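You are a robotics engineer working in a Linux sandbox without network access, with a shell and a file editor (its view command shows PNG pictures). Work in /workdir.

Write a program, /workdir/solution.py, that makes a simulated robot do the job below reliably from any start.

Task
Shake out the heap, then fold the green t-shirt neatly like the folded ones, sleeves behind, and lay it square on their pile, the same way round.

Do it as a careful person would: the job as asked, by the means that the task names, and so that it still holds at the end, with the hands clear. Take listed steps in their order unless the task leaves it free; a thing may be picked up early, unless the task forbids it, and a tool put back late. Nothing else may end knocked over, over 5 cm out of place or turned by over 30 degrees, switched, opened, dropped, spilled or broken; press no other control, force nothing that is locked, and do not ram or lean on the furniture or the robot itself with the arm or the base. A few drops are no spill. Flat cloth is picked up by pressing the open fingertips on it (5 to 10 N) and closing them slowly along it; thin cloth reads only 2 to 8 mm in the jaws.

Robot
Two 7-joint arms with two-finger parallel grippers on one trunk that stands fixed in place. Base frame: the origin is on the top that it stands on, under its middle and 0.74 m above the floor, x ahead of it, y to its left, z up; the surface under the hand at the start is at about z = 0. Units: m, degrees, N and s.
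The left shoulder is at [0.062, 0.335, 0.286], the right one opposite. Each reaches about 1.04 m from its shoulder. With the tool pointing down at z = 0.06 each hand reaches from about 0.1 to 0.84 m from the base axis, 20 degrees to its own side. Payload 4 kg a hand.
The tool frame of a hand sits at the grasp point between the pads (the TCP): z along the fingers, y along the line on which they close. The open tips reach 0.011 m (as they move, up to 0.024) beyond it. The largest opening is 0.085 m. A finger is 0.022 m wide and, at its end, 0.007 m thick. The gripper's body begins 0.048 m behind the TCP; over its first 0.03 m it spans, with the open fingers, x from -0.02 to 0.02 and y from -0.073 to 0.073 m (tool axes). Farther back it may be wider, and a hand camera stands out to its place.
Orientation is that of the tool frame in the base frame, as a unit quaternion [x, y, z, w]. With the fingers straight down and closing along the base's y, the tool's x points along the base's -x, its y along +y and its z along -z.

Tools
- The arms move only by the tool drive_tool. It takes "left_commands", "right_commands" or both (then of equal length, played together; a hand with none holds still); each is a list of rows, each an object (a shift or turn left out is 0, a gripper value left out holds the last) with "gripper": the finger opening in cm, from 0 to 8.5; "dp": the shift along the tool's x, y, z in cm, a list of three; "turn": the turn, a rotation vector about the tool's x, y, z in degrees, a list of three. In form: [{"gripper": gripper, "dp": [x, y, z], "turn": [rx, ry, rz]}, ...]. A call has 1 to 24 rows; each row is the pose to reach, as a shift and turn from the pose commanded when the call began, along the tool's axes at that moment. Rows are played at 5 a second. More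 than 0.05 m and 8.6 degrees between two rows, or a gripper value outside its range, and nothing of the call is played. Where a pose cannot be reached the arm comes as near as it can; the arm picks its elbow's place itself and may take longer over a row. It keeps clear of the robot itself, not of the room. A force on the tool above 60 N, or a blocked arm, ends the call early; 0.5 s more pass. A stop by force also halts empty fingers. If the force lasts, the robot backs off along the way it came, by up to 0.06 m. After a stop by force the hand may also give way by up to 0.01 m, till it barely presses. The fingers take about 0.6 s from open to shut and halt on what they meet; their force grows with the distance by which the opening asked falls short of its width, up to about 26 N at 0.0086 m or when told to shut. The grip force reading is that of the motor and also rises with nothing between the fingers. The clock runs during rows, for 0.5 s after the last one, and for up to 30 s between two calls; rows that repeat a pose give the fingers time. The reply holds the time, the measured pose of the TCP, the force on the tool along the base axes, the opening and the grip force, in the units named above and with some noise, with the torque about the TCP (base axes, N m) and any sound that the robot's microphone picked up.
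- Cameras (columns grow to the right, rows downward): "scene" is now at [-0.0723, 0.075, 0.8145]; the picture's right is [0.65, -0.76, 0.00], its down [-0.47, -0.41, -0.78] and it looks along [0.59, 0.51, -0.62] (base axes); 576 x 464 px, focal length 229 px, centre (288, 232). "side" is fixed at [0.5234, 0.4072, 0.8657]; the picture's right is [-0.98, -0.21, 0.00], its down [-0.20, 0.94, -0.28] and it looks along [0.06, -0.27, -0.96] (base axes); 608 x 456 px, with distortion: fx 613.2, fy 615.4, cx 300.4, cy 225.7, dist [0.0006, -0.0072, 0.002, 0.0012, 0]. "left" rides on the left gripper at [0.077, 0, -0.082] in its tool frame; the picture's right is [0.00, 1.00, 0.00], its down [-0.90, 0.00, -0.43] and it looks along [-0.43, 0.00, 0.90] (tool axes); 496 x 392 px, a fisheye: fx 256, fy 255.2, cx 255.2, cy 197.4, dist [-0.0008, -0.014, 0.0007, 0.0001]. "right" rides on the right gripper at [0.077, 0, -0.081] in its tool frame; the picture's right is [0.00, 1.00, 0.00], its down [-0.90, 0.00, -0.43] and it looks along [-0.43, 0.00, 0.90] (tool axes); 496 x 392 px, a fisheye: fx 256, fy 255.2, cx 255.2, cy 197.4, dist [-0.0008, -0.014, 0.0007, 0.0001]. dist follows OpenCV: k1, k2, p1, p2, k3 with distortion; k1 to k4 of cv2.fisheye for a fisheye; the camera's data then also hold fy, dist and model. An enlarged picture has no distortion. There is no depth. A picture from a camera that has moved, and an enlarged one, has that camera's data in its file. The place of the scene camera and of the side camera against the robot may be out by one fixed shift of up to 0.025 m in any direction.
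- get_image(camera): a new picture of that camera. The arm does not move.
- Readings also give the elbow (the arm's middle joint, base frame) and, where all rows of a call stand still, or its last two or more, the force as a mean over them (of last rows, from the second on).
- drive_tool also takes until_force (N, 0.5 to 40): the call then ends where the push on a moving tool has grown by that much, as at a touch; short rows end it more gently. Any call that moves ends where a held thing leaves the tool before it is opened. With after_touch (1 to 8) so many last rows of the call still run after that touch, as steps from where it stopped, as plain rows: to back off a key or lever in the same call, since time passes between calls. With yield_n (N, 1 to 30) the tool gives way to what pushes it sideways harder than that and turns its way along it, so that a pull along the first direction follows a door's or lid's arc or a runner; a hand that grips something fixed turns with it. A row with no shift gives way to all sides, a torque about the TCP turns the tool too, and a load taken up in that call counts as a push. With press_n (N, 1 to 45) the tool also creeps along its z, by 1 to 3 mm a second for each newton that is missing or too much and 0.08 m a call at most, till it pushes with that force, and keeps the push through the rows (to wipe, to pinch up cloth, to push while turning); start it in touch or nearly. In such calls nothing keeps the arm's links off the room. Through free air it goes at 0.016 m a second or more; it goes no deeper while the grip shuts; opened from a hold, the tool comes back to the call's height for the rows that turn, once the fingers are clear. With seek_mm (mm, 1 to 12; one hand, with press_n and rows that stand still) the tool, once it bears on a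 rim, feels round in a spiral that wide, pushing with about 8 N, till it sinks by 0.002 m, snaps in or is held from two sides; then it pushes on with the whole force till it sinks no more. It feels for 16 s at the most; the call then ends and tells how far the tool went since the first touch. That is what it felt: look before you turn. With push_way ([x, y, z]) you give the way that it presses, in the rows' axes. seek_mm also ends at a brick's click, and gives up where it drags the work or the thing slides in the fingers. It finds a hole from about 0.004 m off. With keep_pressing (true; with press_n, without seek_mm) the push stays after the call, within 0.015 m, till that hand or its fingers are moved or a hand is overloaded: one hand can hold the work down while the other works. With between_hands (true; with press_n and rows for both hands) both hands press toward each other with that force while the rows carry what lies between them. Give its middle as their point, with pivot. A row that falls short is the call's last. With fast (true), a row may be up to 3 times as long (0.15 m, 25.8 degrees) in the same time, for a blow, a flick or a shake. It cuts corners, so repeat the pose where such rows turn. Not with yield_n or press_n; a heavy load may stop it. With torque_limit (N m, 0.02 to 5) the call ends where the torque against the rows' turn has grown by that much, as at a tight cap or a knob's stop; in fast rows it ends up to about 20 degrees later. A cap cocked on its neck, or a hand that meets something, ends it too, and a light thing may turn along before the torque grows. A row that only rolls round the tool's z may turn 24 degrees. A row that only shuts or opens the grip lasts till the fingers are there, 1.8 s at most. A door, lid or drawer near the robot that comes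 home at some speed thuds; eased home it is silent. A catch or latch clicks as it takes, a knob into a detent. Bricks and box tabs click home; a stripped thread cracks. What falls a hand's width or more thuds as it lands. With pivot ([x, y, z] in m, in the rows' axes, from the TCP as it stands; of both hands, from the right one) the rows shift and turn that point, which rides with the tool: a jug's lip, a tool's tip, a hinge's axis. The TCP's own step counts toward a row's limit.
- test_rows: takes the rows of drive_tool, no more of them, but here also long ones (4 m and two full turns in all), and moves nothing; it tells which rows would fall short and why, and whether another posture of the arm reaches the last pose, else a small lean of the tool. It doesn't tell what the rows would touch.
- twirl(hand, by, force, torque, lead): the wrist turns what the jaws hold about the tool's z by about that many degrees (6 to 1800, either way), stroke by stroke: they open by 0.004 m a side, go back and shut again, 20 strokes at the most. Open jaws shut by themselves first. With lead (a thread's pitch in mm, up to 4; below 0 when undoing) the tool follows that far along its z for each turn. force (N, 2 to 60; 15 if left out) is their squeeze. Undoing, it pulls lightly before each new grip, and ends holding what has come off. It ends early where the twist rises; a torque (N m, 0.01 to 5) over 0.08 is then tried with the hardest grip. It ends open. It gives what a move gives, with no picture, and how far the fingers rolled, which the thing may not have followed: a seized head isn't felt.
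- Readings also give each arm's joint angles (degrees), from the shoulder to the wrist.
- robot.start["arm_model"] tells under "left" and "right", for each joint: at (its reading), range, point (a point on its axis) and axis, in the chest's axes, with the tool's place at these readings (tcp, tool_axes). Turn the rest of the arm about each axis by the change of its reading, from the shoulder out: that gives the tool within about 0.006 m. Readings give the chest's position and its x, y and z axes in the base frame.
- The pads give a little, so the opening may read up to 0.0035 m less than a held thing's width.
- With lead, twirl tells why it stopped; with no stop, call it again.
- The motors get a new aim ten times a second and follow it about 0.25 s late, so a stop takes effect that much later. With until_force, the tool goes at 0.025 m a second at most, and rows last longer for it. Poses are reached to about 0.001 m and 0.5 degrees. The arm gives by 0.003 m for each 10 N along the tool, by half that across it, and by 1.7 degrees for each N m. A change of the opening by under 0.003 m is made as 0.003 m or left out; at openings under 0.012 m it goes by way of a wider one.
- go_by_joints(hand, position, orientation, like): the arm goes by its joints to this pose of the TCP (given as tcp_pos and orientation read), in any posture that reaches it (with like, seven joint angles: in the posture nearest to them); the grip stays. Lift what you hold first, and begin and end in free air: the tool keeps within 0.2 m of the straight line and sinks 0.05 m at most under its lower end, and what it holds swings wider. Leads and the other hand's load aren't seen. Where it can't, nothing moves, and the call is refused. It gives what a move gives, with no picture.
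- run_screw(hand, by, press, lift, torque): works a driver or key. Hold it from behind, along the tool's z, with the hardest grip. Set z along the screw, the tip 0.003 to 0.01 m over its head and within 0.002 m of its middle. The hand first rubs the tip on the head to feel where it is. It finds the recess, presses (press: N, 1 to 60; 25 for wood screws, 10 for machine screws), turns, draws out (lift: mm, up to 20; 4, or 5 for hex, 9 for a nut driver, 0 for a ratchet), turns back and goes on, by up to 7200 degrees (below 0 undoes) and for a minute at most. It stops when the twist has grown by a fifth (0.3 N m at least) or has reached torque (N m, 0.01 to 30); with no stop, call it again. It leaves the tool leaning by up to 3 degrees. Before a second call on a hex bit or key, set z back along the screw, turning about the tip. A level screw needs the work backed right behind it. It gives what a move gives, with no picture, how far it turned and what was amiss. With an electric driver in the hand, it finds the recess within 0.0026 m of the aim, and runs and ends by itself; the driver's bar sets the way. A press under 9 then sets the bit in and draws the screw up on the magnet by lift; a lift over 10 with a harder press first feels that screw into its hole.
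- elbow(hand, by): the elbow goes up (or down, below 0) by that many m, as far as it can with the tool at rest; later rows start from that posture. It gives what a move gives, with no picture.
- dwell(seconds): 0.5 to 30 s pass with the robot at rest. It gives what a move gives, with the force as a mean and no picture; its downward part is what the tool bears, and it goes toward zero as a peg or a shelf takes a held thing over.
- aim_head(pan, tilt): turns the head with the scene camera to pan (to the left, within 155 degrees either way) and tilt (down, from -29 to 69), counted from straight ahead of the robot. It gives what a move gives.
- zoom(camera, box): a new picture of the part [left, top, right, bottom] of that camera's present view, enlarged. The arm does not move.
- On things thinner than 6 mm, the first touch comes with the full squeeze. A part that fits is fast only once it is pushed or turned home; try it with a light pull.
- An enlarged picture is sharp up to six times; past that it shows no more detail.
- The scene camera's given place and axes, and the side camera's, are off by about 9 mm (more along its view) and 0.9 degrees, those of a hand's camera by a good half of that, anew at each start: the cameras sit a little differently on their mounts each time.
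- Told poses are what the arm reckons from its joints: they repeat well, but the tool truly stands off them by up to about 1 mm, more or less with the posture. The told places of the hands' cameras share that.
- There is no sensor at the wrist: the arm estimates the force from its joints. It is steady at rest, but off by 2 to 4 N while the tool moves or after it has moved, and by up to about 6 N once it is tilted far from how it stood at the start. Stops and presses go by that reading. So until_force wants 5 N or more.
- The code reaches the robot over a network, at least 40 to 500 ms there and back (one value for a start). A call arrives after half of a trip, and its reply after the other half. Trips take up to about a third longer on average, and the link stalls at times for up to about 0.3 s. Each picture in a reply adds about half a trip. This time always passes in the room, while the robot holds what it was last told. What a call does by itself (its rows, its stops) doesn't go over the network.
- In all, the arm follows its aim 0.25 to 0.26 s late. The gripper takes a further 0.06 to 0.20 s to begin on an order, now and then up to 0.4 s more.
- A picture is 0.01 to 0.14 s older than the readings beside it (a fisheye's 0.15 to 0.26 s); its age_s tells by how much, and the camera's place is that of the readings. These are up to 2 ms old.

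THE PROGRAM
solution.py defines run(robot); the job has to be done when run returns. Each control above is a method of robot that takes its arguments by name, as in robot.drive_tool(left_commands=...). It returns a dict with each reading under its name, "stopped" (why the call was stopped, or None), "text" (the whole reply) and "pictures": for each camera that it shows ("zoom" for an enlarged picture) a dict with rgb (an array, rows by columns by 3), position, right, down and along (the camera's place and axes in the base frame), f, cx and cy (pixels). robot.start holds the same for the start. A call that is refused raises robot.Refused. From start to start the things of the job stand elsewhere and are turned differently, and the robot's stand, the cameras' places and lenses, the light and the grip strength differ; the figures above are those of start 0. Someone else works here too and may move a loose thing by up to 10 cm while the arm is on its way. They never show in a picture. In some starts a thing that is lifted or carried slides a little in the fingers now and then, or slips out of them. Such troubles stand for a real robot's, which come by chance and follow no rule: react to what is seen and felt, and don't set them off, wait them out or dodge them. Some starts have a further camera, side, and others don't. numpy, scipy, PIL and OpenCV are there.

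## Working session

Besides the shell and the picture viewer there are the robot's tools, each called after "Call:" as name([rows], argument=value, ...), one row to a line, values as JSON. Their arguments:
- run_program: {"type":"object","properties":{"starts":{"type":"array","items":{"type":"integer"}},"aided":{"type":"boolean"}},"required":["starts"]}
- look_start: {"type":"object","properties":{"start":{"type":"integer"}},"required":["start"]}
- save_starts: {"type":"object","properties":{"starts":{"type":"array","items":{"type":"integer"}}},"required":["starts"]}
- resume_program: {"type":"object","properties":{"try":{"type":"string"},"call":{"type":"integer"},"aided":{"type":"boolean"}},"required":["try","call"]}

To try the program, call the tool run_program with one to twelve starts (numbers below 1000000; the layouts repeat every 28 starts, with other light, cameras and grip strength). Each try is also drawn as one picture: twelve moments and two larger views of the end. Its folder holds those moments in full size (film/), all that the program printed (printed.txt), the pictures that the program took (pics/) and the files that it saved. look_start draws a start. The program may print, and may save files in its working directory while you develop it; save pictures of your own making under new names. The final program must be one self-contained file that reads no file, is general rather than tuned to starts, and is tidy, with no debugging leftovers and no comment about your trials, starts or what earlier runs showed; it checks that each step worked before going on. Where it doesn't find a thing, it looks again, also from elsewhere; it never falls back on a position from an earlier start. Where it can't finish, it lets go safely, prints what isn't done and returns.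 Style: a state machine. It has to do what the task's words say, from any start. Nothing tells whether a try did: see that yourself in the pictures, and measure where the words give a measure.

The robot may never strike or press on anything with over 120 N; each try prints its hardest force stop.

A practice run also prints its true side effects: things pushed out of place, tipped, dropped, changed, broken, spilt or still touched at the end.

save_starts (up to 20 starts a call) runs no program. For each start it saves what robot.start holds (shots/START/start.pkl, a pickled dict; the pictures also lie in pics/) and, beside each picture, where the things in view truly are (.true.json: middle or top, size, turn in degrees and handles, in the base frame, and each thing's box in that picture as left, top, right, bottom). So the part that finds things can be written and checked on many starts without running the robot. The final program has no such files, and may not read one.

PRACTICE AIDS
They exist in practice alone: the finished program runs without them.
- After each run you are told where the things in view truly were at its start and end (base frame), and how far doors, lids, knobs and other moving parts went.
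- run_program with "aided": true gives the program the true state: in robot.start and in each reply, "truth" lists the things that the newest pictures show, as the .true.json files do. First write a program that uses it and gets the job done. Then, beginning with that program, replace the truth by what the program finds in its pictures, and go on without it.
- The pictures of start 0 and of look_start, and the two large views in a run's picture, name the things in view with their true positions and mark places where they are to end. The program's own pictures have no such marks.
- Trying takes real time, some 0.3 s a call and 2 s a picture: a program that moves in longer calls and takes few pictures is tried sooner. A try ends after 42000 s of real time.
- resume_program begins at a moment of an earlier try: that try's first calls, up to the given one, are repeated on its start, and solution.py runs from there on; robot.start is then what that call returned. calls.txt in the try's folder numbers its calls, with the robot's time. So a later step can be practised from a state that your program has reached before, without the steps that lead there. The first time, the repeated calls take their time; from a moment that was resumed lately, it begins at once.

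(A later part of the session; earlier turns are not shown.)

```bash
cd /workdir && cat src/a_vis.py src/b_cloth.py
```

```text
"""Shake out the green t-shirt, fold it like the ones on the pile and lay it on them.

The shirt is shaken out by two tips of the heap, spread face down by its hem and folded: both sides in,
then the hem up. Both hands turn it over onto the pile, whose tray is drawn within their reach for that
and then put back. Lengths are in m, angles in degrees, places in the base frame.
"""
import collections
import functools
import itertools
import math
import json, os, re, time  #DBG

import cv2
import numpy as np
from scipy.ndimage import gaussian_filter1d, map_coordinates
from scipy.optimize import least_squares
from scipy.spatial import cKDTree
from scipy.spatial.transform import Rotation as Rot


def log(*a):  #DBG
    with open('debug.txt', 'a') as f, np.printoptions(precision=3, suppress=True, linewidth=200, legacy='1.25'): print(*[round(float(x), 3) if isinstance(x, (float, np.floating)) else x for x in a], file=f)  #DBG
#DBG
#DBG
class Failed(Exception):
    """A step did not do what it should."""


# ---------------------------------------------------------------- Geometry

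def norm(v):
    return np.linalg.norm(v, axis=-1)


def unit(deg):
    a = np.radians(deg)
    return np.stack([np.cos(a), np.sin(a)], -1)


def angle_of(v):
    v = np.asarray(v)
    return np.degrees(np.arctan2(v[..., 1], v[..., 0]))


def wrap(deg):
    return (deg + 180.0) % 360.0 - 180.0


def turned(points, deg):
    points = np.asarray(points, float)
    return points[..., :1] * unit(deg) + points[..., 1:] * unit(deg + 90)


def trace(corners, step=0.01):
    """Evenly spaced points along a broken line."""
    corners = np.asarray(corners, float)
    run = np.append(0, norm(np.diff(corners, axis=0)).cumsum())
    at = np.linspace(0, run[-1], int(run[-1] / step) + 1)
    return np.column_stack([np.interp(at, run, corners[:, k]) for k in (0, 1)])


def mirrored(half):
    half = np.asarray(half, float)
    return np.vstack([half[::-1] * [-1, 1], half])


def rectangle(size):
    return np.array([[1, 1], [-1, 1], [-1, -1], [1, -1], [1, 1]]) * np.array(size) / 2


class Frame:
    """Axes on the table, or many such: y runs in the direction `up`, x to the right of it."""

    def __init__(self, origin, up):
        self.origin, self.up = np.asarray(origin, float), up * 1.0

    def world(self, local):
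        return self.origin + turned(local, self.up - 90)

    def local(self, world):
        return turned(np.asarray(world) - self.origin, 90 - self.up)

    def moved(self, x=0.0, y=0.0, turn=0.0):
        return Frame(self.world((x, y)), self.up + turn)

    def picked(self, which):
        return Frame(self.origin[which], self.up[which])

    def offset_to(self, other):
        return (*self.local(other.origin), wrap(other.up - self.up))

    def toward(self, other, share):
        return Frame(self.origin + share * (other.origin - self.origin), self.up + share * wrap(other.up - self.up))


class Grid:
    """A top-down raster: columns run along x, rows along y."""

    def __init__(self, low, high, res):
        self.low, self.res = np.array(low, float), res
        self.cols, self.rows = np.rint((np.array(high) - self.low) / res).astype(int) + 1
        self.xy = self.world(np.stack(np.meshgrid(np.arange(self.cols), np.arange(self.rows)), -1))

    @classmethod
    def around(cls, centre, half, res):
        return cls(np.array(centre) - half, np.array(centre) + half, res)

    def world(self, cells):
        return self.low + np.asarray(cells) * self.res

    def cells(self, xy):
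        return (np.asarray(xy) - self.low) / self.res

    def read(self, image, xy):
        c = np.rint(self.cells(xy)).astype(int)
        return image[np.clip(c[..., 1], 0, self.rows - 1), np.clip(c[..., 0], 0, self.cols - 1)]

    def fill(self, polygon):
        mask = np.zeros((self.rows, self.cols), np.uint8)
        return cv2.fillPoly(mask, [np.rint(self.cells(polygon) * 16).astype(np.int32)], 1, shift=4)

    def depth(self, mask):
        """Distance to the mask's edge, above zero inside."""
        mask = mask.astype(np.uint8)
        inner = cv2.distanceTransform(mask, cv2.DIST_L2, 5)
        outer = cv2.distanceTransform(1 - mask, cv2.DIST_L2, 5)
        return np.where(mask > 0, inner - 0.5, 0.5 - outer) * self.res


ROOM = Grid((-0.3, -1.0), (1.1, 1.0), 0.01)


# ---------------------------------------------------------------- Pictures

class View:
    """A picture with its camera; `fix` is a shift and a turn of the camera in its own axes."""

    def __init__(self, pic, fix=None):
        self.pic, self.rgb = pic, np.asarray(pic['rgb'])
        self.axes = Rot.from_matrix(np.array([pic['right'], pic['down'], pic['along']], float).T).as_matrix()
        self.at = np.array(pic['position'], float)
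        if fix is not None:
            self.at = self.at + self.axes @ fix[:3]
            self.axes = self.axes @ Rot.from_rotvec(fix[3:]).as_matrix()
        self.focal = np.array([pic['f'], pic.get('fy', pic['f'])], float)
        self.centre = np.array([pic['cx'], pic['cy']], float) - 0.5
        self.fisheye = pic.get('model') == 'fisheye'

    def bend(self, theta):
        return np.polyval([*self.pic['dist'][::-1], 1.0], theta * theta)

    def pixels(self, xy, z):
        xy = np.asarray(xy, float)
        d = (np.concatenate([xy, np.full_like(xy[..., :1], z)], -1) - self.at) @ self.axes
        if self.fisheye:
            r = np.maximum(norm(d[..., :2]), 1e-9)
            theta = np.minimum(np.arctan2(r, d[..., 2]), 1.3)
            scale = theta * self.bend(theta) / r
        else:
            scale = 1 / np.maximum(d[..., 2], 1e-3)
        return self.centre + self.focal * d[..., :2] * scale[..., None]

    def rays(self, pixels):
        """Unit rays through the pixels, in the camera's own axes."""
        q = (np.asarray(pixels, float) - self.centre) / self.focal
        r = np.maximum(norm(q), 1e-9)[..., None]
        theta = r if self.fisheye else np.arctan(r)
        for _ in range(5 if self.fisheye else 0):
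            theta = r / self.bend(theta)
        return np.concatenate([q / r * np.sin(theta), np.cos(theta)], -1)

    def on_plane(self, pixels, z):
        d = self.rays(pixels) @ self.axes.T
        return self.at[:2] + d[..., :2] * (z - self.at[2]) / np.minimum(d[..., 2:], -1e-6)

    def top_down(self, xy, z=0.0):
        """The picture's colours at a raster of places at height z, and where it has anything to show."""
        uv = self.pixels(xy, z).astype(np.float32)
        seen = ((uv > 1) & (uv < np.array(self.rgb.shape[1::-1]) - 2)).all(-1)
        if self.fisheye:
            seen &= norm((uv - self.centre) / self.focal) < 1.0
        return cv2.remap(self.rgb, uv[..., 0], uv[..., 1], cv2.INTER_LINEAR, borderMode=cv2.BORDER_REPLICATE), seen


def log_colour(rgb, blur=1.0):
    return np.log(cv2.GaussianBlur(rgb.astype(np.float32), (0, 0), blur) + 8.0)


def green_mask(rgb, blur=0.8):
    c = log_colour(rgb, blur)
    return (c[..., 1] - c[..., 0] > 0.07) & (c[..., 1] - c[..., 2] > 0.03) & (rgb[..., 1] > 22)


def warm_mask(rgb):
    c = log_colour(rgb)
    return (c[..., 0] - c[..., 2] > 0.25) & (c[..., 0] > c[..., 1]) & (rgb[..., 0] > 40)


def yellowness(rgb):
    c = log_colour(rgb)
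    return c[..., 1] - 0.5 * (c[..., 0] + c[..., 2])


def opened(mask, size):
    return cv2.morphologyEx(mask.astype(np.uint8), cv2.MORPH_OPEN, np.ones((size, size)))


def blobs(mask):
    count, labels, stats, _ = cv2.connectedComponentsWithStats(mask.astype(np.uint8))
    return [labels == i for i in sorted(range(1, count), key=lambda i: -stats[i, cv2.CC_STAT_AREA])[:4]]


def rim_of(mask):
    contours, _ = cv2.findContours(mask.astype(np.uint8), cv2.RETR_EXTERNAL, cv2.CHAIN_APPROX_NONE)
    return max(contours, key=cv2.contourArea)[:, 0].astype(float) if contours else np.zeros((0, 2))


def camera_fix(pics, z):
    """The shift and turn of a hand's camera under which its pictures of the lying shirt agree."""
    rims = [gaussian_filter1d(rim_of(green_mask(np.asarray(p['rgb']))), 2, axis=0, mode='wrap') for p in pics]
    usual = np.array([0.003] * 3 + [0.005] * 3)

    def misfit(fix, slack):
        curves = [View(p, fix * usual).on_plane(rim, z) for p, rim in zip(pics, rims)]
        gaps = []
        for curve, other in zip(curves, curves[1:] + curves[:1]):
            near = cKDTree(other).query(curve[::8])[1]
            along = np.roll(other, -2, 0)[near] - np.roll(other, 2, 0)[near]
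            gap = curve[::8] - other[near]
            gaps.append((gap[:, 0] * along[:, 1] - gap[:, 1] * along[:, 0]) / (norm(along) + 1e-9))
        gaps = np.concatenate(gaps)
        return np.append(np.arctan(gaps / slack) * slack / 0.001 * math.sqrt(20 / len(gaps)), fix)

    fix = np.zeros(6)
    for slack in (0.01, 0.002):
        fix = least_squares(misfit, fix, args=(slack,), max_nfev=25).x
    log('FIX', fix, 'rms', norm(misfit(fix, 0.002)[:-6]) / math.sqrt(20), 'before', norm(misfit(0 * fix, 0.002)[:-6]) / math.sqrt(20))  #DBG
    return fix * usual * (np.abs(fix).max() < 4.5)
from a_vis import *  #CUT
# ---------------------------------------------------------------- The things on the table

BODY_WIDTH = 0.322
PILE_SIZE, PILE_TOP = (0.188, 0.228), 0.048
TRAY_SIZE, TRAY_TOP = (0.25, 0.30), 0.014
HEM_LINE = trace(mirrored([(0, 0), (BODY_WIDTH / 2, 0.004), (BODY_WIDTH / 2 - 0.004, 0.2)]))
NECK_LINE = trace(mirrored([(0, -0.011), (0.03, -0.008), (0.052, 0), (0.064, -0.014), (0.09, -0.025)]), 0.004)
PILE_LINE = trace(mirrored([(0, -0.113), (0.084, -0.108), (0.091, 0.02), (0.09, 0.089), (0.064, 0.098),
                            (0.051, 0.111), (0.03, 0.102), (0, 0.099)]), 0.005)


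class Outline:
    """The silhouette of one thing, seen from above."""

    def __init__(self, view, grid, z, mask, seen):
        self.view, self.grid, self.z = view, grid, z
        self.points = grid.world(rim_of(mask))
        mask = grid.fill(self.points) if len(self.points) else np.zeros_like(mask)
        self.field = cv2.GaussianBlur(grid.depth(mask).astype(np.float32), (0, 0), 1.0)
        self.area = mask.sum() * grid.res ** 2
        self.centre = grid.xy[mask > 0].mean(0) if self.area else grid.xy.mean((0, 1))
        inside = cv2.erode(seen.astype(np.uint8), np.ones((5, 5)), borderValue=0)
        self.whole = self.area > 0.008 and (grid.read(inside, self.points) == 0).sum() < 8

    @classmethod
    def of_shirt(cls, view, centre, z):
        grid = Grid.around(centre, 0.44, 0.002)
        rgb, seen = view.top_down(grid.xy, z)
        return cls(view, grid, z, opened(green_mask(rgb, 0.6) & seen, 3), seen)

    def depth(self, xy):
        cells = self.grid.cells(xy)
        return map_coordinates(self.field, [cells[..., 1], cells[..., 0]], order=1, mode='nearest')

    def match(self, frame, line, slack):
        """The share of a line that runs along the outline."""
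        return float(np.mean(np.exp(-0.5 * (self.depth(frame.world(line)) / slack) ** 2)))

    def settle(self, frame, line, slack):
        """Move the frame till the line lies on the outline."""
        def moved(p):
            return frame.moved(p[0], p[1], p[2] * 300)
        return moved(least_squares(lambda p: self.depth(moved(p).world(line)), np.zeros(3),
                                   loss='cauchy', f_scale=slack, x_scale=0.01, max_nfev=30).x)

    def seek(self, line, foot, slack):
        """The frame in which the line fits best; `foot` is the y at which its lower edge runs."""
        smooth = gaussian_filter1d(self.points, 12, axis=0, mode='wrap')
        along = angle_of(np.roll(smooth, -1, 0) - np.roll(smooth, 1, 0))
        frames = [Frame(p, a - 90).moved(0, -foot) for p, a in zip(self.points[::4], along[::4])]
        frames.sort(key=lambda f: -self.match(f, line, 2 * slack))
        return max((self.settle(f, line, slack) for f in frames[:16]), key=lambda f: self.match(f, line, slack))

    def ends(self, frame, axis, sign, steps):
        """Where the outline ends along one axis of the frame, at these values of the other."""
        local = frame.local(self.points)
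        near = np.abs(local[:, 1 - axis] - np.asarray(steps)[:, None]) < 0.003
        return sign * np.where(near, sign * local[:, axis], -0.5).max(1)

    def side(self, frame, sign, low, high):
        return float(np.median(self.ends(frame, 0, sign, np.linspace(low, high, 9))))

    def foot(self, frame, x, half=0.006):
        return float(np.median(self.ends(frame, 1, -1, np.linspace(x - half, x + half, 9))))

    def centred(self, frame, low, high):
        """The frame moved onto the middle line between the two sides."""
        steps = np.linspace(low, high, 15)
        slope, shift = np.polyfit(steps, (self.ends(frame, 0, -1, steps) + self.ends(frame, 0, 1, steps)) / 2, 1)
        return frame.moved(shift, 0, -math.degrees(math.atan(slope)))

    def tips(self):
        """Pairs of far-apart corners that stick out, the best first; a corner is (point, inward direction)."""
        points = self.points[::2]
        ring = 0.035 * unit(np.arange(0, 360, 10))
        inside = self.depth(points[:, None] + ring) > 0
        sharp, inward = 1 - inside.mean(1), angle_of((inside[..., None] * ring).sum(1))
        picks = []
        for k in np.argsort(-sharp - 0.3 * norm(points - self.centre)):
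            if (sharp[k] > 0.56 or len(picks) < 3) and all(norm(points[k] - points[j]) > 0.04 for j in picks):
                picks.append(k)
        pairs = sorted(itertools.combinations(picks, 2),
                       key=lambda p: -norm(points[p[0]] - points[p[1]]) - 0.3 * (sharp[p[0]] + sharp[p[1]]))
        return [[(points[k], inward[k]) for k in pair] for pair in pairs]

    def neck(self, frame):
        """The frame of the neck at the far end of this frame's y axis, and how well it fits."""
        top = np.median(self.ends(frame, 1, 1, np.linspace(-0.06, 0.06, 25)))
        necks = [self.settle(frame.moved(x, top + 0.008), NECK_LINE, 0.003) for x in np.linspace(-0.04, 0.04, 5)]
        neck = max(necks, key=lambda f: self.match(f, NECK_LINE, 0.003) - 8 * max(abs(frame.local(f.origin)[0]) - 0.03, 0))
        return neck, self.match(neck, NECK_LINE, 0.005)

    def still_at(self, view, place):
        """Whether a new picture shows the cloth round this place where it was."""
        xy = Grid.around(place, 0.04, 0.002).xy
        rgb, seen = view.top_down(xy, self.z)
        depth = self.depth(xy)
        wrong = seen & ((green_mask(rgb) & (depth < -0.02)) | (warm_mask(rgb) & (depth > 0.015)))
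        log('still', wrong.mean(), seen.mean())  #DBG
        return wrong.mean() < 0.12


class Shirt:
    """What an outline tells of the unfolded shirt: its hem and, if it lies open, its neck and which face is up."""

    def __init__(self, outline):
        self.hem = outline.seek(HEM_LINE, 0.0, 0.008)
        hem_fit = outline.match(self.hem, HEM_LINE, 0.01)
        width = outline.side(self.hem, 1, 0.015, 0.04) - outline.side(self.hem, -1, 0.015, 0.04)
        neck, neck_fit = outline.neck(self.hem)
        self.axis = Frame(self.hem.origin, angle_of(neck.origin - self.hem.origin))
        self.length = norm(neck.origin - self.hem.origin)
        skew = abs(wrap(self.axis.up - self.hem.up))
        self.shows_hem = hem_fit > 0.72 and abs(width - BODY_WIDTH) < 0.035
        self.lies_open = self.shows_hem and self.length > 0.385 and neck_fit > 0.7 and skew < 8
        self.smooth = self.lies_open and hem_fit > 0.85 and self.length > 0.41 and skew < 4
        self.face_up = collar_mark(outline, neck) > 1.45 if self.lies_open else None
        log('SHIRT hem', hem_fit, 'width', width, 'neck', neck_fit, 'len', self.length, 'skew', skew, 'mark', collar_mark(outline, neck), 'at', self.axis.origin, self.axis.up)  #DBG


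def collar_mark(outline, neck):
    """How plainly the two deep arcs of a front neckband show below the neck, against the cloth's grain."""
    local = Grid((-0.09, -0.1), (0.09, 0.0), 0.001)
    grey = np.log(outline.view.top_down(neck.world(local.xy), outline.z)[0].astype(np.float32).sum(2) + 20)
    dark = cv2.GaussianBlur(grey, (0, 0), 4.0) - cv2.GaussianBlur(grey, (0, 0), 1.0)
    dark = np.clip(dark / (1.48 * np.median(np.abs(dark[:60])) + 1e-4), -3, 3)
    arc, deep = unit(np.linspace(205, 335, 60)), np.arange(0.036, 0.0661, 0.001)[:, None, None]
    best = 0.0
    for shift, wide in itertools.product(np.arange(-0.012, 0.0121, 0.002), np.arange(0.036, 0.0581, 0.002)):
        inner = arc * np.dstack([np.full_like(deep, wide), deep]) + [shift, 0]
        best = max(best, (local.read(dark, inner).mean(1) + local.read(dark, inner + 0.0135 * arc).mean(1)).max())
    return float(best)


class Pack:
    """What an outline tells of the folded shirt, whose collar points roughly in the direction `up`."""

    def __init__(self, outline, up):
        frame = outline.centred(outline.centred(Frame(outline.centre, up), -0.06, 0.05), -0.08, 0.06)
        self.fold = frame.moved(0, outline.foot(frame, 0.0, 0.06))
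        local = self.fold.local(outline.points)
        self.width = outline.side(frame, 1, -0.08, 0.06) - outline.side(frame, -1, -0.08, 0.06)
        self.length = local[:, 1].max()
        self.middle = self.fold.moved(0, self.length / 2)
        self.stray = max(np.abs(local[:, 0]).max() - self.width / 2, -local[:, 1].min())
        self.misfit = max(abs(self.width - PILE_SIZE[0]), abs(self.length - PILE_SIZE[1]))
        self.neck = outline.neck(self.fold)[0]
        self.off_middle = abs(self.fold.local(self.neck.origin)[0])
        log('PACK', self.fold.origin, self.fold.up, 'size', self.width, self.length, 'stray', self.stray, 'neck', self.fold.local(self.neck.origin)[0])  #DBG


def find_tray(view):
    """The best dark frame round something lighter: its score and, roughly, its axes."""
    rgb, seen = view.top_down(ROOM.xy, TRAY_TOP)
    shade = yellowness(rgb) + 0.3 * log_colour(rgb).mean(-1)
    shade = np.where(seen, shade, np.median(shade[seen])).astype(np.float32)
    kernel, (a, b) = Grid.around((0, 0), 0.21, ROOM.res), np.array(TRAY_SIZE) / 2 - 0.012

    def mean(up, centre, size):
        patch = kernel.fill(turned(rectangle(size) + centre, up - 90)).astype(np.float32)
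        return cv2.filter2D(shade, -1, patch / patch.sum())

    found = []
    for up in range(0, 180, 6):
        sides = [mean(up, (s * a, 0), (0.01, 2 * b)) for s in (-1, 1)] + [mean(up, (0, s * b), (2 * a, 0.01)) for s in (-1, 1)]
        score = mean(up, (0, 0), (0.15, 0.19)) - 0.5 * (np.max(sides, 0) + np.mean(sides, 0))
        score[~seen | (norm(ROOM.xy) > 1.0) | (norm(ROOM.xy) < 0.25)] = -1
        found.append((float(score.max()), Frame(ROOM.xy.reshape(-1, 2)[score.argmax()], up)))
    return max(found, key=lambda f: f[0])


def fit_tray(view):
    """The share of the tray's rim that shows as a step from dark to light, and the tray's exact axes."""
    frame = find_tray(view)[1]
    grid = Grid.around(frame.origin, 0.26, 0.001)
    light = log_colour(view.top_down(grid.xy, TRAY_TOP - 0.002)[0], 1.5).mean(-1)
    rim = trace(rectangle(TRAY_SIZE), 0.008)
    rim = rim[np.abs(rim / TRAY_SIZE).min(1) < 0.4]
    outward = np.trunc(rim / TRAY_SIZE * 2.01)

    def steps(f, scale):
        return grid.read(light, f.world(scale * rim + 0.003 * outward)) - grid.read(light, f.world(scale * rim - 0.003 * outward))

    for count, step in ((6, 0.003), (4, 0.001)):
        near = np.arange(-count, count + 1) * step
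        frame, scale = max(((frame.moved(x, y, 400 * t), scale) for x, y, t in itertools.product(near, near, near)
                            for scale in (1.0, 0.98, 1.02)), key=lambda f: np.clip(steps(*f), 0, 0.7).mean())
    return float((steps(frame, scale) > 0.15).mean()), frame


def find_pile(view, centre):
    """How well the outline of the pile's top shirt fits, and its axes, y toward the collar."""
    grid, z = Grid.around(centre, 0.2, 0.002), PILE_TOP - 0.008
    rgb, seen = view.top_down(grid.xy, z)
    tint = np.where(green_mask(rgb), 0, yellowness(rgb))
    middle = np.median(tint[norm(grid.xy - centre) < 0.05])
    found = [(0.0, None)]
    for share in (0.8, 0.65, 0.5, 0.35):
        for blob in blobs(opened((tint > share * middle) & seen, 3)):
            outline = Outline(view, grid, z, blob, seen)
            if 0.028 < outline.area < 0.048:
                line = PILE_LINE * math.sqrt(outline.area / cv2.contourArea(np.float32(PILE_LINE)))
                frame = outline.seek(line, line[:, 1].min(), 0.003)
                found.append((outline.match(frame, line, 0.004), frame))
    return max(found, key=lambda f: f[0])


def find_table(views, known, along):
    """The table as a rectangle with blunt corners that holds the robot's foot and the known points."""
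    votes = np.zeros((ROOM.rows, ROOM.cols), np.float32)
    inner = ROOM.fill(cv2.convexHull(np.float32([(0, 0), *known]))[:, 0]) > 0
    for view in views:
        rgb, seen = view.top_down(ROOM.xy)
        seen &= warm_mask(rgb)
        if (seen & inner).sum() > 100:
            tint = yellowness(rgb)
            votes += seen * np.clip((tint - np.percentile(tint[seen & inner], 60) + 0.06) / 0.03, -1, 1)
    votes = np.where(inner, 1, np.clip(votes, -1, 1) - 0.1).astype(np.float32)
    local = Grid((0, -0.9), (1.1, 0.9), 0.01)
    middle, found = local.rows // 2, []
    ahead = along + 90 * round(wrap(angle_of(np.mean(known, 0)) - along) / 90)
    for deg in np.arange(ahead - 15, ahead + 15.1, 1.0):
        sums = ROOM.read(votes, turned(local.xy, deg)).cumsum(1)
        left, right = sums[middle:].cumsum(0), sums[middle - 1::-1].cumsum(0)
        total = left.max(0) + right.max(0)
        far = int(total.argmax())
        found.append((total[far], deg, far * 0.01, left[:, far].argmax() * 0.01, -0.01 - right[:, far].argmax() * 0.01))
    _, deg, far, left, right = max(found)
    cut = 0.07
    return turned([(-0.3, left), (far - cut, left), (far, left - cut), (far, right + cut), (far - cut, right), (-0.3, right)], deg)


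def find_green(views):
    """Where the largest green patch within reach lies, roughly; None if there is none."""
    found = []
    for view in views:
        rgb, seen = view.top_down(ROOM.xy, 0.03)
        near = (norm(ROOM.xy) < 1.0) & (ROOM.xy[..., 0] > -0.1)
        for blob in blobs(green_mask(rgb, 0.5) & seen & near)[:1]:
            if blob.sum() * ROOM.res ** 2 > 0.006:
                found.append(ROOM.xy[blob].mean(0))
    return min(found, key=lambda p: norm(np.array(found) - p).sum()) if found else None
```

```bash
cd /workdir && cat src/c_rig.py src/d_plan.py
```

```text
from b_cloth import *  #CUT
# ---------------------------------------------------------------- The arms

HANDS = ('left', 'right')
SIDE = {'left': 1.0, 'right': -1.0}
OTHER = {'left': 'right', 'right': 'left'}
SHOULDER_HEIGHT, UPPER_ARM, FOREARM, HAND_LENGTH, TCP_TO_TIP = 0.286, 0.421, 0.314, 0.333, 0.024
FINGERS_DOWN = Rot.from_quat([1, 0, 0, 0])
HOVER, WIDE_OPEN, MOST_TWIST = 0.16, 0.085, 160


def shoulder(hand):
    return np.array([0.06, 0.33 * SIDE[hand]])


def bearing(hand, xy):
    return angle_of(xy - shoulder(hand))


def facing(left, right):
    """The direction in which two hands face together."""
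    return wrap(angle_of(left - right) - 90)


def pose(xy, z, heading, lean=(0.0, 0.0), grip=np.nan):
    """Place of the fingertips, direction of the tool's x, lean of the fingers from the vertical, opening."""
    return np.array([xy[0], xy[1], z, heading, lean[0], lean[1], grip], float)


def shifted(p, xy=(0.0, 0.0), z=0.0, grip=np.nan):
    return pose(p[:2] + xy, p[2] + z, p[3], p[4:6], grip)


def parked(hand):
    return pose(shoulder(hand) + 0.45 * unit(30 * SIDE[hand]), 0.28, 0.0)


def orientation(p):
    return Rot.from_rotvec([p[5], -p[4], 0], degrees=True) * Rot.from_euler('z', p[3], degrees=True) * FINGERS_DOWN


def tcp_of(p):
    return p[:3] - orientation(p).apply([0, 0, TCP_TO_TIP])


def wrist_over(xy, lean):
    return xy - HAND_LENGTH * np.radians(lean) * np.sinc(norm(lean) / 180)[..., None]


def reach_margin(hand, xy, z, lean):
    """How much room the arm has, elbow up, with its fingertips at this place and lean."""
    wrist = wrist_over(xy, lean)
    arm, line = wrist - shoulder(hand), xy - shoulder(hand)
    r, h = norm(arm) + 1e-9, z + HAND_LENGTH * np.cos(np.radians(norm(lean))) - SHOULDER_HEIGHT
    d, rise = np.hypot(r, h), np.degrees(np.arctan2(h, r))

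    def corner(near, far):
        return np.degrees(np.arccos(np.clip((near ** 2 + d * d - far ** 2) / (2 * near * d), -1, 1)))

    shoulder_bend = 90 - rise - corner(UPPER_ARM, FOREARM)
    wrist_bend = 90 + rise - corner(FOREARM, UPPER_ARM) - (lean * arm).sum(-1) / r
    body = [np.minimum(norm(p) - 0.125, norm(p - shoulder(OTHER[hand])) - 0.18) for p in np.broadcast_arrays(wrist, xy)]
    ahead = (arm * line).sum(-1) / (norm(line) + 1e-9)
    return np.minimum.reduce([0.727 - d, d - 0.245, ahead - 0.17, (114 - wrist_bend) * 0.004, (shoulder_bend + 5) * 0.002, *body])


def least_lean(hand, xy, z, lean=(0.0, 0.0), most=56):
    """The lean with no more added along the arm than its reach asks for, and the room that is left then."""
    extra = np.array(sorted(np.arange(-16, most + 1, 2.0), key=abs))
    away = unit(bearing(hand, xy))
    rooms = reach_margin(hand, xy, z, np.multiply.outer(extra, away) + lean)
    best = (np.minimum(rooms, 0.012).T - 0.0001 * np.arange(len(extra))).T.argmax(0)
    return extra[best][..., None] * away + lean, rooms.max(0)


def within_reach(hand, xy, z, heading, lean=(0.0, 0.0), grip=np.nan):
    return pose(xy, z, heading, least_lean(hand, np.asarray(xy), z, lean)[0], grip)


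def arms_apart(left, right):
    """The room between the two arms, seen from above; below zero where they would meet or cross."""
    gaps, crosses = [], []
    for hand, own, other in (('left', left, right), ('right', right, left)):
        arm, to = own - shoulder(hand), other - shoulder(hand)
        share = np.clip((arm * to).sum(-1) / (norm(arm) ** 2 + 1e-9), 0, 1)
        gaps.append(norm(to - share[..., None] * arm))
        crosses.append(SIDE[hand] * (arm[..., 0] * to[..., 1] - arm[..., 1] * to[..., 0]) > 0)
    return np.where(crosses[0] & crosses[1], -1, 1) * np.minimum(*gaps) - 0.1


def hands_apart(left, right, left_lean, right_lean):
    """The room between two hands at their tips, at their wrists and at the height of their cameras."""
    a, b = wrist_over(left, left_lean), wrist_over(right, right_lean)
    cameras = norm(0.68 * (left - right) + 0.32 * (a - b)) - 0.145
    return np.minimum(arms_apart(left, right), np.minimum(arms_apart(a, b) - 0.04, cameras))


class Rig:
    """The robot's arms and cameras."""

    def __init__(self, robot):
        self.robot, self.last = robot, robot.start
        self.heading = {h: 0.0 for h in HANDS}
        self.fix = {}
        self.n = 0  #DBG

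    def call(self, name, **args):
        t = time.time()  #DBG
        try:
            reply = getattr(self.robot, name)(**args)
        except self.robot.Refused as refusal:
            log('  refused', name, args if name != 'drive_tool' else '', refusal)  #DBG
            raise Failed(f'{name} was refused: {refusal}') from None
        if 'left_tcp_pos' in reply:
            self.last = reply
        self.n += 1  #DBG
        with open('log.jsonl', 'a') as f: f.write(json.dumps({'n': self.n, 'name': name, 'kw': args, 'real': time.time() - t, 'rep': {k: v for k, v in reply.items() if k != 'pictures'}}, default=str) + '\n')  #DBG
        log('  #%d %s real %.0f clock %s %s' % (self.n, name, time.time() - t, reply.get('clock'), reply.get('stopped') or ''), {k: v for k, v in args.items() if 'commands' not in k and name == 'drive_tool'} or '')  #DBG
        [log('       ', h[0], len(args.get(h + '_commands', [])), reply[h + '_tcp_pos'], 'F', reply[h + '_force'], 'w', reply[h + '_grip_width'], reply[h + '_finger_force'], [int(a) for a in reply[h + '_joint angles']]) for h in HANDS if h + '_commands' in args or args.get('hand') == h]  #DBG
        return reply

    def tcp(self, hand):
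        return np.array(self.last[hand + '_tcp_pos'], float)

    def turn_of(self, hand):
        return Rot.from_quat(self.last[hand + '_orientation'])

    def opening(self, hand):
        return self.last[hand + '_grip_width']

    def pose(self, hand):
        turn = self.turn_of(hand)
        z = turn.apply([0, 0, 1])
        lean = math.degrees(math.acos(np.clip(-z[2], -1, 1))) * unit(angle_of(z))
        x = (Rot.from_rotvec([-lean[1], lean[0], 0], degrees=True) * turn).apply([1, 0, 0])
        self.heading[hand] += wrap(angle_of(x) - self.heading[hand])
        tip = self.tcp(hand) + TCP_TO_TIP * z
        return pose(tip, tip[2], self.heading[hand], lean)

    def off(self, hand, p):
        """How far a hand is from a pose, ten degrees counting as about 0.02 m."""
        return norm(tcp_of(p) - self.tcp(hand)) + 0.1 * (orientation(p).inv() * self.turn_of(hand)).magnitude()

    def play(self, rows, **options):
        """Play equally long lists of poses, one for each row; returns why it stopped, if it did."""
        count = len(next(iter(rows.values())))
        size = math.ceil(count / math.ceil(count / 24))
        for first in range(0, count, size):
            part, commands = {h: poses[first:first + size] for h, poses in rows.items()}, {}
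            for hand, poses in part.items():
                back, origin = self.turn_of(hand).inv(), self.tcp(hand)
                commands[hand + '_commands'] = [
                    {'dp': (back.apply(tcp_of(p) - origin) * 100).tolist(),
                     'turn': (back * orientation(p)).as_rotvec(degrees=True).tolist(),
                     **({} if np.isnan(p[6]) else {'gripper': float(p[6] * 100)})} for p in poses]
            stopped = self.call('drive_tool', **commands, **options)['stopped']
            for hand, poses in part.items():
                self.heading[hand] = min(poses, key=lambda p: self.off(hand, p))[3]
                if self.off(hand, poses[-1]) > 0.025 and 'press_n' not in options:
                    stopped = stopped or f'the {hand} arm fell short'
            if stopped:
                return stopped
        return None

    def rows(self, goals, speed, rest=0):
        """Rows that take the hands through their goals together, at this speed in m/s."""
        goals = {h: np.atleast_2d(g) for h, g in goals.items()}
        now, rows = {h: self.pose(h) for h in goals}, {h: [] for h in goals}
        step, turn = speed / 5, 22.0 if speed > 0.23 else 7.6
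        for k in range(max(len(g) for g in goals.values())):
            aim = {h: g[min(k, len(g) - 1)] for h, g in goals.items()}
            count = max(max(norm(aim[h][:3] - now[h][:3]) / step, norm(aim[h][3:6] - now[h][3:6]) / turn, 0.5) for h in goals)
            for share, h in itertools.product(np.linspace(0, 1, math.ceil(count) + 1)[1:], goals):
                rows[h].append(np.append(now[h][:6] + share * (aim[h][:6] - now[h][:6]), aim[h][6]))
            now = aim
        return {h: r + r[-1:] * rest for h, r in rows.items()}

    def move(self, goals, speed=0.22, rest=0):
        stopped = self.play(self.rows(goals, speed, rest), fast=speed > 0.23)
        if stopped:
            raise Failed(stopped)

    def feel(self, goals, force):
        """Go slowly to the goals, or till a hand meets this force."""
        self.play(self.rows(goals, 0.05), until_force=force)

    def travel(self, goals):
        """Take empty hands to their goals one after the other, elbows up and the last joints inside their range."""
        low = {h: p for h, p in ((h, self.pose(h)) for h in HANDS) if p[2] < HOVER - 0.01}
        if low:
            self.move({h: [within_reach(h, p[:2], z, p[3], p[4:6], grip) for z, grip in ((HOVER - 0.01, np.nan), (HOVER, WIDE_OPEN))]
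                       for h, p in low.items()}, 0.4)
        for hand, goal in goals.items():
            if self.off(hand, goal) > 0.005:
                side, az = SIDE[hand], float(bearing(hand, wrist_over(goal[:2], goal[4:6])))
                try:
                    self.call('go_by_joints', hand=hand, position=tcp_of(goal).tolist(),
                              orientation=orientation(goal).as_quat().tolist(),
                              like=[-az * side, 25, 0, 85, 0, 70, float(wrap(az - goal[3]) * side)])
                except Failed:
                    self.move({hand: goal})
                self.heading[hand] = goal[3]
                if self.off(hand, goal) > 0.025:
                    raise Failed(f'the {hand} arm did not arrive')

    def picture(self, camera):
        return View(self.call('get_image', camera=camera)['pictures'][camera], self.fix.get(camera))

    def mount(self, hand):
        """The place and axes of a hand's camera in the tool's frame."""
        start = self.robot.start
        view, tool = View(start['pictures'][hand]), Rot.from_quat(start[hand + '_orientation']).as_matrix()
        return tool.T @ (view.at - start[hand + '_tcp_pos']), tool.T @ view.axes

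    def close_up(self, hand, centre, half):
        """An enlarged picture of a round patch of the table."""
        (offset, axes), tool = self.mount(hand), self.turn_of(hand).as_matrix()
        view = View({**self.robot.start['pictures'][hand], 'position': self.tcp(hand) + tool @ offset,
                     **dict(zip(('right', 'down', 'along'), (tool @ axes).T))})
        uv = view.pixels(centre + half * unit(np.arange(0, 360, 30)), 0.02)
        box = np.clip([uv.min(0), uv.max(0)], 0, view.rgb.shape[1::-1]).ravel().round().astype(int).tolist()
        return View(self.call('zoom', camera=hand, box=box)['pictures']['zoom'], self.fix.get(hand))

    def view_pose(self, hand, target, height, rolls=(0, 45, -45, 90, -90, 130, -130), aside=(0.0, 0.0)):
        """A pose from which the hand's camera looks as steeply as it can on the target, clear of the fingers."""
        az, options = bearing(hand, target), []
        eye_in_tool = self.mount(hand)[0] - [0, 0, TCP_TO_TIP]
        for slant, roll in itertools.product(np.arange(-30, 46, 3), rolls):
            eye = target + aside - height * math.tan(math.radians(slant)) * unit(az)
            ray = math.degrees(math.atan2(norm(target - eye), height)) * unit(angle_of(target - eye))
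            p = pose((0, 0), 0, az + roll, ray + 7 * unit(az + roll))
            p[:3] = np.append(eye, height) - orientation(p).apply(eye_in_tool)
            room = min(reach_margin(hand, p[:2], p[2], p[4:6]), 0.015)
            options.append((abs(slant) + 0.06 * abs(roll) - 3000 * room, p))
        return min(options, key=lambda o: o[0])[1]
from c_rig import *  #CUT
# ---------------------------------------------------------------- Where to work

SPOTS = Grid((0.08, -0.6), (0.8, 0.66), 0.015).xy.reshape(-1, 2)
FEET = (((0.0, 0.0), 0.07), (shoulder('left'), 0.06), (shoulder('right'), 0.06))
EDGE_LEANS = np.array([0, 6, -6, 12, -12, 18, -18, 24, -24])
LEAN_APART, RIM_LEAN, PACK_HALF, LOW = 12.0, 12.0, 0.071, 0.02
BITE_SHIFTS = sorted(itertools.product(np.arange(18) * 0.005, np.arange(-4, 5) * 0.01), key=norm)


def patch(*rows):
    """Points across a shape that is given as (y, half width) rows."""
    return np.array([(x, y) for y, half in rows for x in np.linspace(-half, half, 7)])


HUNG_BY_TIPS = patch((0, 0.2), (0.07, 0.18), (0.14, 0.17), (0.21, 0.17), (0.29, 0.17))
TRAY_RIM = trace(rectangle(TRAY_SIZE))
PACK_ROOM = trace(rectangle((0.24, 0.3)) + (0, 0.105), 0.06)
LYING_OPEN = patch((-0.02, 0.17), (0.07, 0.17), (0.15, 0.165), (0.23, 0.205), (0.305, 0.255), (0.37, 0.14), (0.42, 0.06))


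class Bite:
    """A pinch across an edge, or many such: one finger lands `deep` inside it, the other beside it."""

    def __init__(self, edge, inward, deep, thick=0.0, floor=0.0):
        self.inward, self.thick, self.floor, self.opening = inward, thick, floor, deep + 0.011
        self.grip = edge + deep * unit(inward)
        self.at = self.grip - self.opening / 2 * unit(inward)

    def options(self, hand):
        """The leans that a hand may take along the edge, and the arm's room with each."""
        extra = EDGE_LEANS.reshape((-1,) + (1,) * (self.at.ndim - 1))
        leans = extra[..., None] * unit(self.inward + 90) + math.degrees(self.thick / self.opening) * unit(self.inward)
        return leans, np.minimum(reach_margin(hand, self.at, self.floor, leans), 0.04 - 0.0012 * np.abs(extra))

    def room(self, hand):
        return self.options(hand)[1].max(0)


def pair_rooms(left, right):
    """The rooms of the left arm, of the right arm and between them, for each lean of the one and each of the other."""
    (a, left_room), (b, right_room) = left.options('left'), right.options('right')
    between = np.minimum(hands_apart(left.at, right.at, a[:, None], b[None]), 0.04)
    return np.array(np.broadcast_arrays(left_room[:, None], right_room[None], between))


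def pair_room(left, right):
    return pair_rooms(left, right).min(0).max((0, 1))


def pinch_leans(bites):
    """The leans that give the hands most room at their bites, and the least room that is left."""
    rooms = pair_rooms(*map(bites.get, HANDS)) if len(bites) > 1 else np.array([b.options(h)[1] for h, b in bites.items()])
    best = np.unravel_index((rooms.min(0) + 0.1 * rooms.sum(0)).argmax(), rooms.shape[1:])
    return {h: bites[h].options(h)[0][k] for h, k in zip(sorted(bites), best)}, rooms.min(0)[best]


def leans_apart(places):
    """Two hands that work close together lean away from each other."""
    if len(places) == 1:
        return {h: np.zeros(2) for h in places}
    gap = places['right'] - places['left']
    return {h: SIDE[h] * LEAN_APART * np.clip((0.32 - norm(gap)) / 0.07, 0, 1) * unit(angle_of(gap)) for h in HANDS}


@functools.lru_cache(maxsize=None)
def reach_map(hand, z):
    """The room of a hand that carries cloth at this height; the higher it is, the more it may lean."""
    return least_lean(hand, ROOM.xy, z, most=1 + 2 * round(9 + 35 * z))[1]


def both_reach(z, left, right):
    rooms = [ROOM.read(reach_map(h, z), xy) for h, xy in zip(HANDS, (left, right))]
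    return np.minimum.reduce([*rooms, arms_apart(left, right)])


def edge_rooms(foot, half, thick=0.0, floor=0.0):
    """The room of two hands at the edge along the frame's x axis: with the left one on its left, and on its right."""
    bites = [Bite(foot.world((s * half, 0)), foot.up, 0.03, thick, floor) for s in (-1, 1)]
    return np.array([pair_room(*bites), pair_room(*bites[::-1])])


def fold_room(hem):
    """The room of the hands in all the folds of a shirt that lies open."""
    rooms = [edge_rooms(hem.moved(0, y), PACK_HALF, 0.003)[0] for y in (0, 0.18)]
    rooms.append(both_reach(LOW, *pack_places(hem.moved(0, 0.38))))
    for s in (-1, 1):
        bites = [Bite(hem.world((s * x, y)), hem.up + 90 * s, 0.03) for x, y in ((0.16, 0.015), (0.24, 0.325))]
        ends = hem.world((s * 0.03, 0.015)), hem.world((-s * 0.06, 0.32))
        rooms.append(np.maximum(*[np.minimum(pair_room(*bites[::way]), both_reach(LOW, *ends[::way])) for way in (1, -1)]))
    return np.minimum.reduce(rooms)


def pack_places(fold):
    """Where the two hands hold a pack by its folded edge, if they face the frame's way."""
    return [fold.world((-SIDE[h] * PACK_HALF, 0.01)) for h in HANDS]


def stacking_room(pile):
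    """For two hands that lay a pack on the pile: their room, their lean at the end and their twists on the way."""
    aim, rooms, twists = wrap(pile.up + 180), [], []
    for y, z in ((0.22, 0.24), (0.07, 0.12), (-0.08, 0.012)):
        tips = pack_places(pile.moved(0, y, 180))
        leans, room = zip(*[least_lean(h, xy, PILE_TOP + z, LEAN_APART * unit(aim - 90 * SIDE[h])) for h, xy in zip(HANDS, tips)])
        rooms += [*room, hands_apart(*tips, *leans)]
        twists.append([aim - bearing(h, xy) for h, xy in zip(HANDS, tips)])
    return np.minimum.reduce(rooms), np.maximum(*map(norm, leans)), np.array(twists)


def twist_room(twists, places):
    """The room in the last joints for these twists after a pinch at these places, one camera at least turned outward."""
    first = [[facing(*places) - bearing(h, xy)] for h, xy in zip(HANDS, places)]
    low, high = np.minimum(twists.min(0), first), np.maximum(twists.max(0), first)
    most = [np.maximum(high + quarters, -low - quarters).max(0) for quarters in ([[90], [-90]], 90, -90)]
    return (MOST_TWIST - np.minimum.reduce(most)) * 0.002


def trailed(frame, shift):
    """Where a frame ends if its origin is drawn along a straight line and its body trails behind."""
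    back = angle_of(-shift)
    slant = np.tan(np.radians(wrap(frame.up - back)) / 2) * np.exp(-norm(shift) / 0.17)
    return Frame(frame.origin + shift, back + 2 * np.degrees(np.arctan(slant)))


def rim_grip(tray):
    """Where the fingertips go on the tray's rim, in the middle of the side by the collars, and their lean."""
    return tray.world((0, TRAY_SIZE[1] / 2 - 0.002)), RIM_LEAN * unit(tray.up + 180)


def rating(hands, cloth):
    """Room for the hands and for the cloth as one figure, in which any lack counts heavily."""
    lack = np.minimum(2 * hands, 0) + np.minimum(cloth, 0)
    return np.minimum(2 * hands, 0.04) + np.minimum(cloth, 0.03) + 3 * lack + 0.05 * (hands + cloth)


def best_spot(lay_room, next_room):
    """The best rating for a lay toward the robot and the step after it, and the frame at which that lay ends."""
    found = []
    for up in range(-110, 111, 5):
        hands, cloth = lay_room(Frame(SPOTS, up))
        few = np.argsort(-rating(hands, cloth))[:200]
        value = rating(np.minimum(hands[few], next_room(Frame(SPOTS[few], up))), cloth[few]) - 0.00005 * abs(up)
        found.append((value.max(), Frame(SPOTS[few[value.argmax()]], up)))
    return max(found, key=lambda f: f[0])


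class Bench:
    """The table with the robot's feet and the tray on it."""

    def __init__(self, table, tray):
        self.tray = tray
        self.on_table = ROOM.depth(ROOM.fill(table))
        self.off_feet = np.minimum.reduce([norm(ROOM.xy - foot) - radius for foot, radius in FEET])
        self.off_tray = -ROOM.depth(ROOM.fill(tray.world(rectangle(TRAY_SIZE))))
        self.free = np.minimum.reduce([self.on_table, self.off_feet, self.off_tray])

    def room(self, xy):
        return ROOM.read(self.free, xy)

    def on_pile(self, xy):
        return (np.abs(self.tray.local(xy)) < np.array(PILE_SIZE) / 2 + 0.005).all()

    def bite(self, outline, edge, inward, deep, thick=0.0):
        """A bite at this edge, moved onto the cloth where the fingers would take the tray's rim with it."""
        for shift in BITE_SHIFTS:
            place = edge + turned(shift, inward)
            bite = Bite(place, inward, deep, thick, PILE_TOP * self.on_pile(place + deep * unit(inward)))
            jaws = self.tray.local(bite.at + np.linspace(-0.5, 0.5, 9)[:, None] * bite.opening * unit(inward))
            clear = bite.floor or norm(jaws[:, None] - TRAY_RIM).min() > 0.025
            if clear and (not any(shift) or outline.depth(bite.grip[None]) > 0.011):
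                break
        any(shift) and log('BITE shifted', *shift)  #DBG
        return bite

    def lay_room(self, end, span, hang, shape, slack=0.0):
        """The room of the hands and of the cloth in a lay that ends at y = 0; `slack` adds to that of its body."""
        x, at = span / 2, end.world
        hands = [both_reach(z, at((-x, y)), at((x, y))) for y, z in ((0, LOW), (hang / 2, hang / 2), (hang + 0.06, hang + 0.04))]
        clear = [ROOM.read(self.off_tray, at((s * x, y))) - 0.07 for s in (-1, 1) for y in (-0.03, 0.03, 0.09)]
        cloth = [self.room(at(p)) + slack for p in shape] + [self.room(at((s * x, -0.02))) - 0.02 for s in (-1, 1)]
        return np.minimum.reduce(hands + clear), np.minimum.reduce(cloth)

    def drag_target(self, bites):
        """Which hand drags which of two bites where, so that both hands reach them after; and where the other ends."""
        found = []
        for (bite, rest), hand in itertools.product((bites, bites[::-1]), HANDS):
            gap = norm(SPOTS - rest.at)
            trailing = SPOTS + (rest.at - SPOTS) * np.minimum(1, 0.34 / (gap + 1e-6))[:, None]
            after = [np.minimum.reduce([reach_margin('left', a, 0.0, np.zeros(2)), reach_margin('right', b, 0.0, np.zeros(2)), arms_apart(a, b)])
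                     for a, b in ((SPOTS, trailing), (trailing, SPOTS))]
            hands = np.minimum(np.maximum(*after) - 0.03, ROOM.read(reach_map(hand, LOW), SPOTS))
            cloth = np.minimum.reduce([self.room(SPOTS) - 0.05, self.room((SPOTS + trailing) / 2) - 0.06, self.room(trailing)])
            value = rating(np.minimum(hands, bite.room(hand)), cloth)
            value -= 0.08 * norm(SPOTS - bite.at) + 0.5 * np.maximum(0.27 - gap, 0)
            found.append((value.max(), hand, bite, SPOTS[value.argmax()], trailing[value.argmax()]))
        log('DRAG', max(f[0] for f in found))  #DBG
        return max(found, key=lambda f: f[0])[1:]

    def tray_moves(self, hand):
        """The places to which this hand can slide the tray, and the points that its rim passes on the way to each."""
        spots = np.vstack([self.tray.origin, SPOTS[norm(SPOTS - self.tray.origin) < 0.42]])
        turns = np.array(sorted(range(-120, 121, 10), key=abs))
        goals = Frame(np.repeat(spots, len(turns), 0), self.tray.up + np.tile(turns, len(spots)))
        rim, passed = np.vstack([trace(rectangle(TRAY_SIZE), 0.05), (0, TRAY_SIZE[1] / 2 + 0.015)]), []
        for share in np.linspace(1, 0.2, 5):
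            tray = self.tray.toward(goals, share)
            (xy, lean), points = rim_grip(tray), np.stack([tray.world(p) for p in rim], 1)
            free = np.minimum.reduce([ROOM.read(self.on_table, tray.origin) - 0.115, reach_margin(hand, xy, 0.0, lean) - 0.005,
                                      ROOM.read(self.off_feet, points).min(1) - 0.015]) > 0
            free[0] = True
            goals, passed = goals.picked(free), [p[free] for p in (*passed, points)]
        return goals, np.hstack(passed)

    def pack_moves(self, fold):
        """The places to which both hands can draw a pack by its folded edge."""
        for far, turn in itertools.product(np.arange(0.06, 0.31, 0.04), range(-45, 46, 15)):
            way = [trailed(fold, share * far * unit(fold.up + 180 + turn)) for share in (0.3, 0.6, 1.0)]
            room = min(*[edge_rooms(f, PACK_HALF, 0.005)[0] for f in way], both_reach(LOW, *pack_places(way[-1].moved(0, -0.03))))
            if room > 0.012 and all(self.room(f.world(PACK_ROOM)).min() > 0 for f in way):
                yield way[-1]

    def tray_costs(self, goals, lean):
        moved = np.arange(len(lean)) > 0
        return 0.002 * lean + 0.02 * moved + 0.03 * norm(goals.origin - self.tray.origin) + 0.0001 * np.abs(goals.up - self.tray.up)

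    def stacking_plan(self, hand, fold):
        """Where to draw the pack and where to slide the tray (None: leave it), so that both hands can stack them."""
        goals, passed = self.tray_moves(hand)
        (room, lean, twists), found = stacking_room(goals), []
        for pack in (fold, *self.pack_moves(fold)):
            value = 10 * np.minimum(np.minimum(room, twist_room(twists, pack_places(pack))), 0.015) - self.tray_costs(goals, lean)
            value[1:][ROOM.read(ROOM.fill(pack.world(PACK_ROOM)), passed[1:]).any(1)] = -np.inf
            value -= 0.025 * (pack is not fold) + 0.03 * norm(pack.origin - fold.origin)
            best = value.argmax()
            found.append((value[best], None if pack is fold else pack, goals.picked(best) if best else None))
            found[-1] += (room[best], twist_room(twists, pack_places(pack))[best], lean[best])  #DBG
        best = max(found, key=lambda f: f[0]); log('PLAN stack', best[0], 'pack', best[1] and np.array(fold.offset_to(best[1])), 'tray', best[2] and np.array([*best[2].origin, wrap(best[2].up), best[2].up - self.tray.up]), 'room', *best[3:])  #DBG
        return max(found, key=lambda f: f[0])[1:3]

    def restacking_plan(self, hand):
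        """Where to slide the tray (None: leave it), so that both hands can take the pack from the pile and lay it again."""
        goals = self.tray_moves(hand)[0]
        room, lean, _ = stacking_room(goals)
        room = np.minimum(room, edge_rooms(goals.moved(0, -PILE_SIZE[1] / 2), PACK_HALF, 0.005, PILE_TOP)[1])
        best = (10 * np.minimum(room, 0.015) - self.tray_costs(goals, lean)).argmax()
        log('PLAN restack', goals.picked(best).origin, wrap(goals.up[best]), room[best], room[0])  #DBG
        return goals.picked(best) if best else None
```

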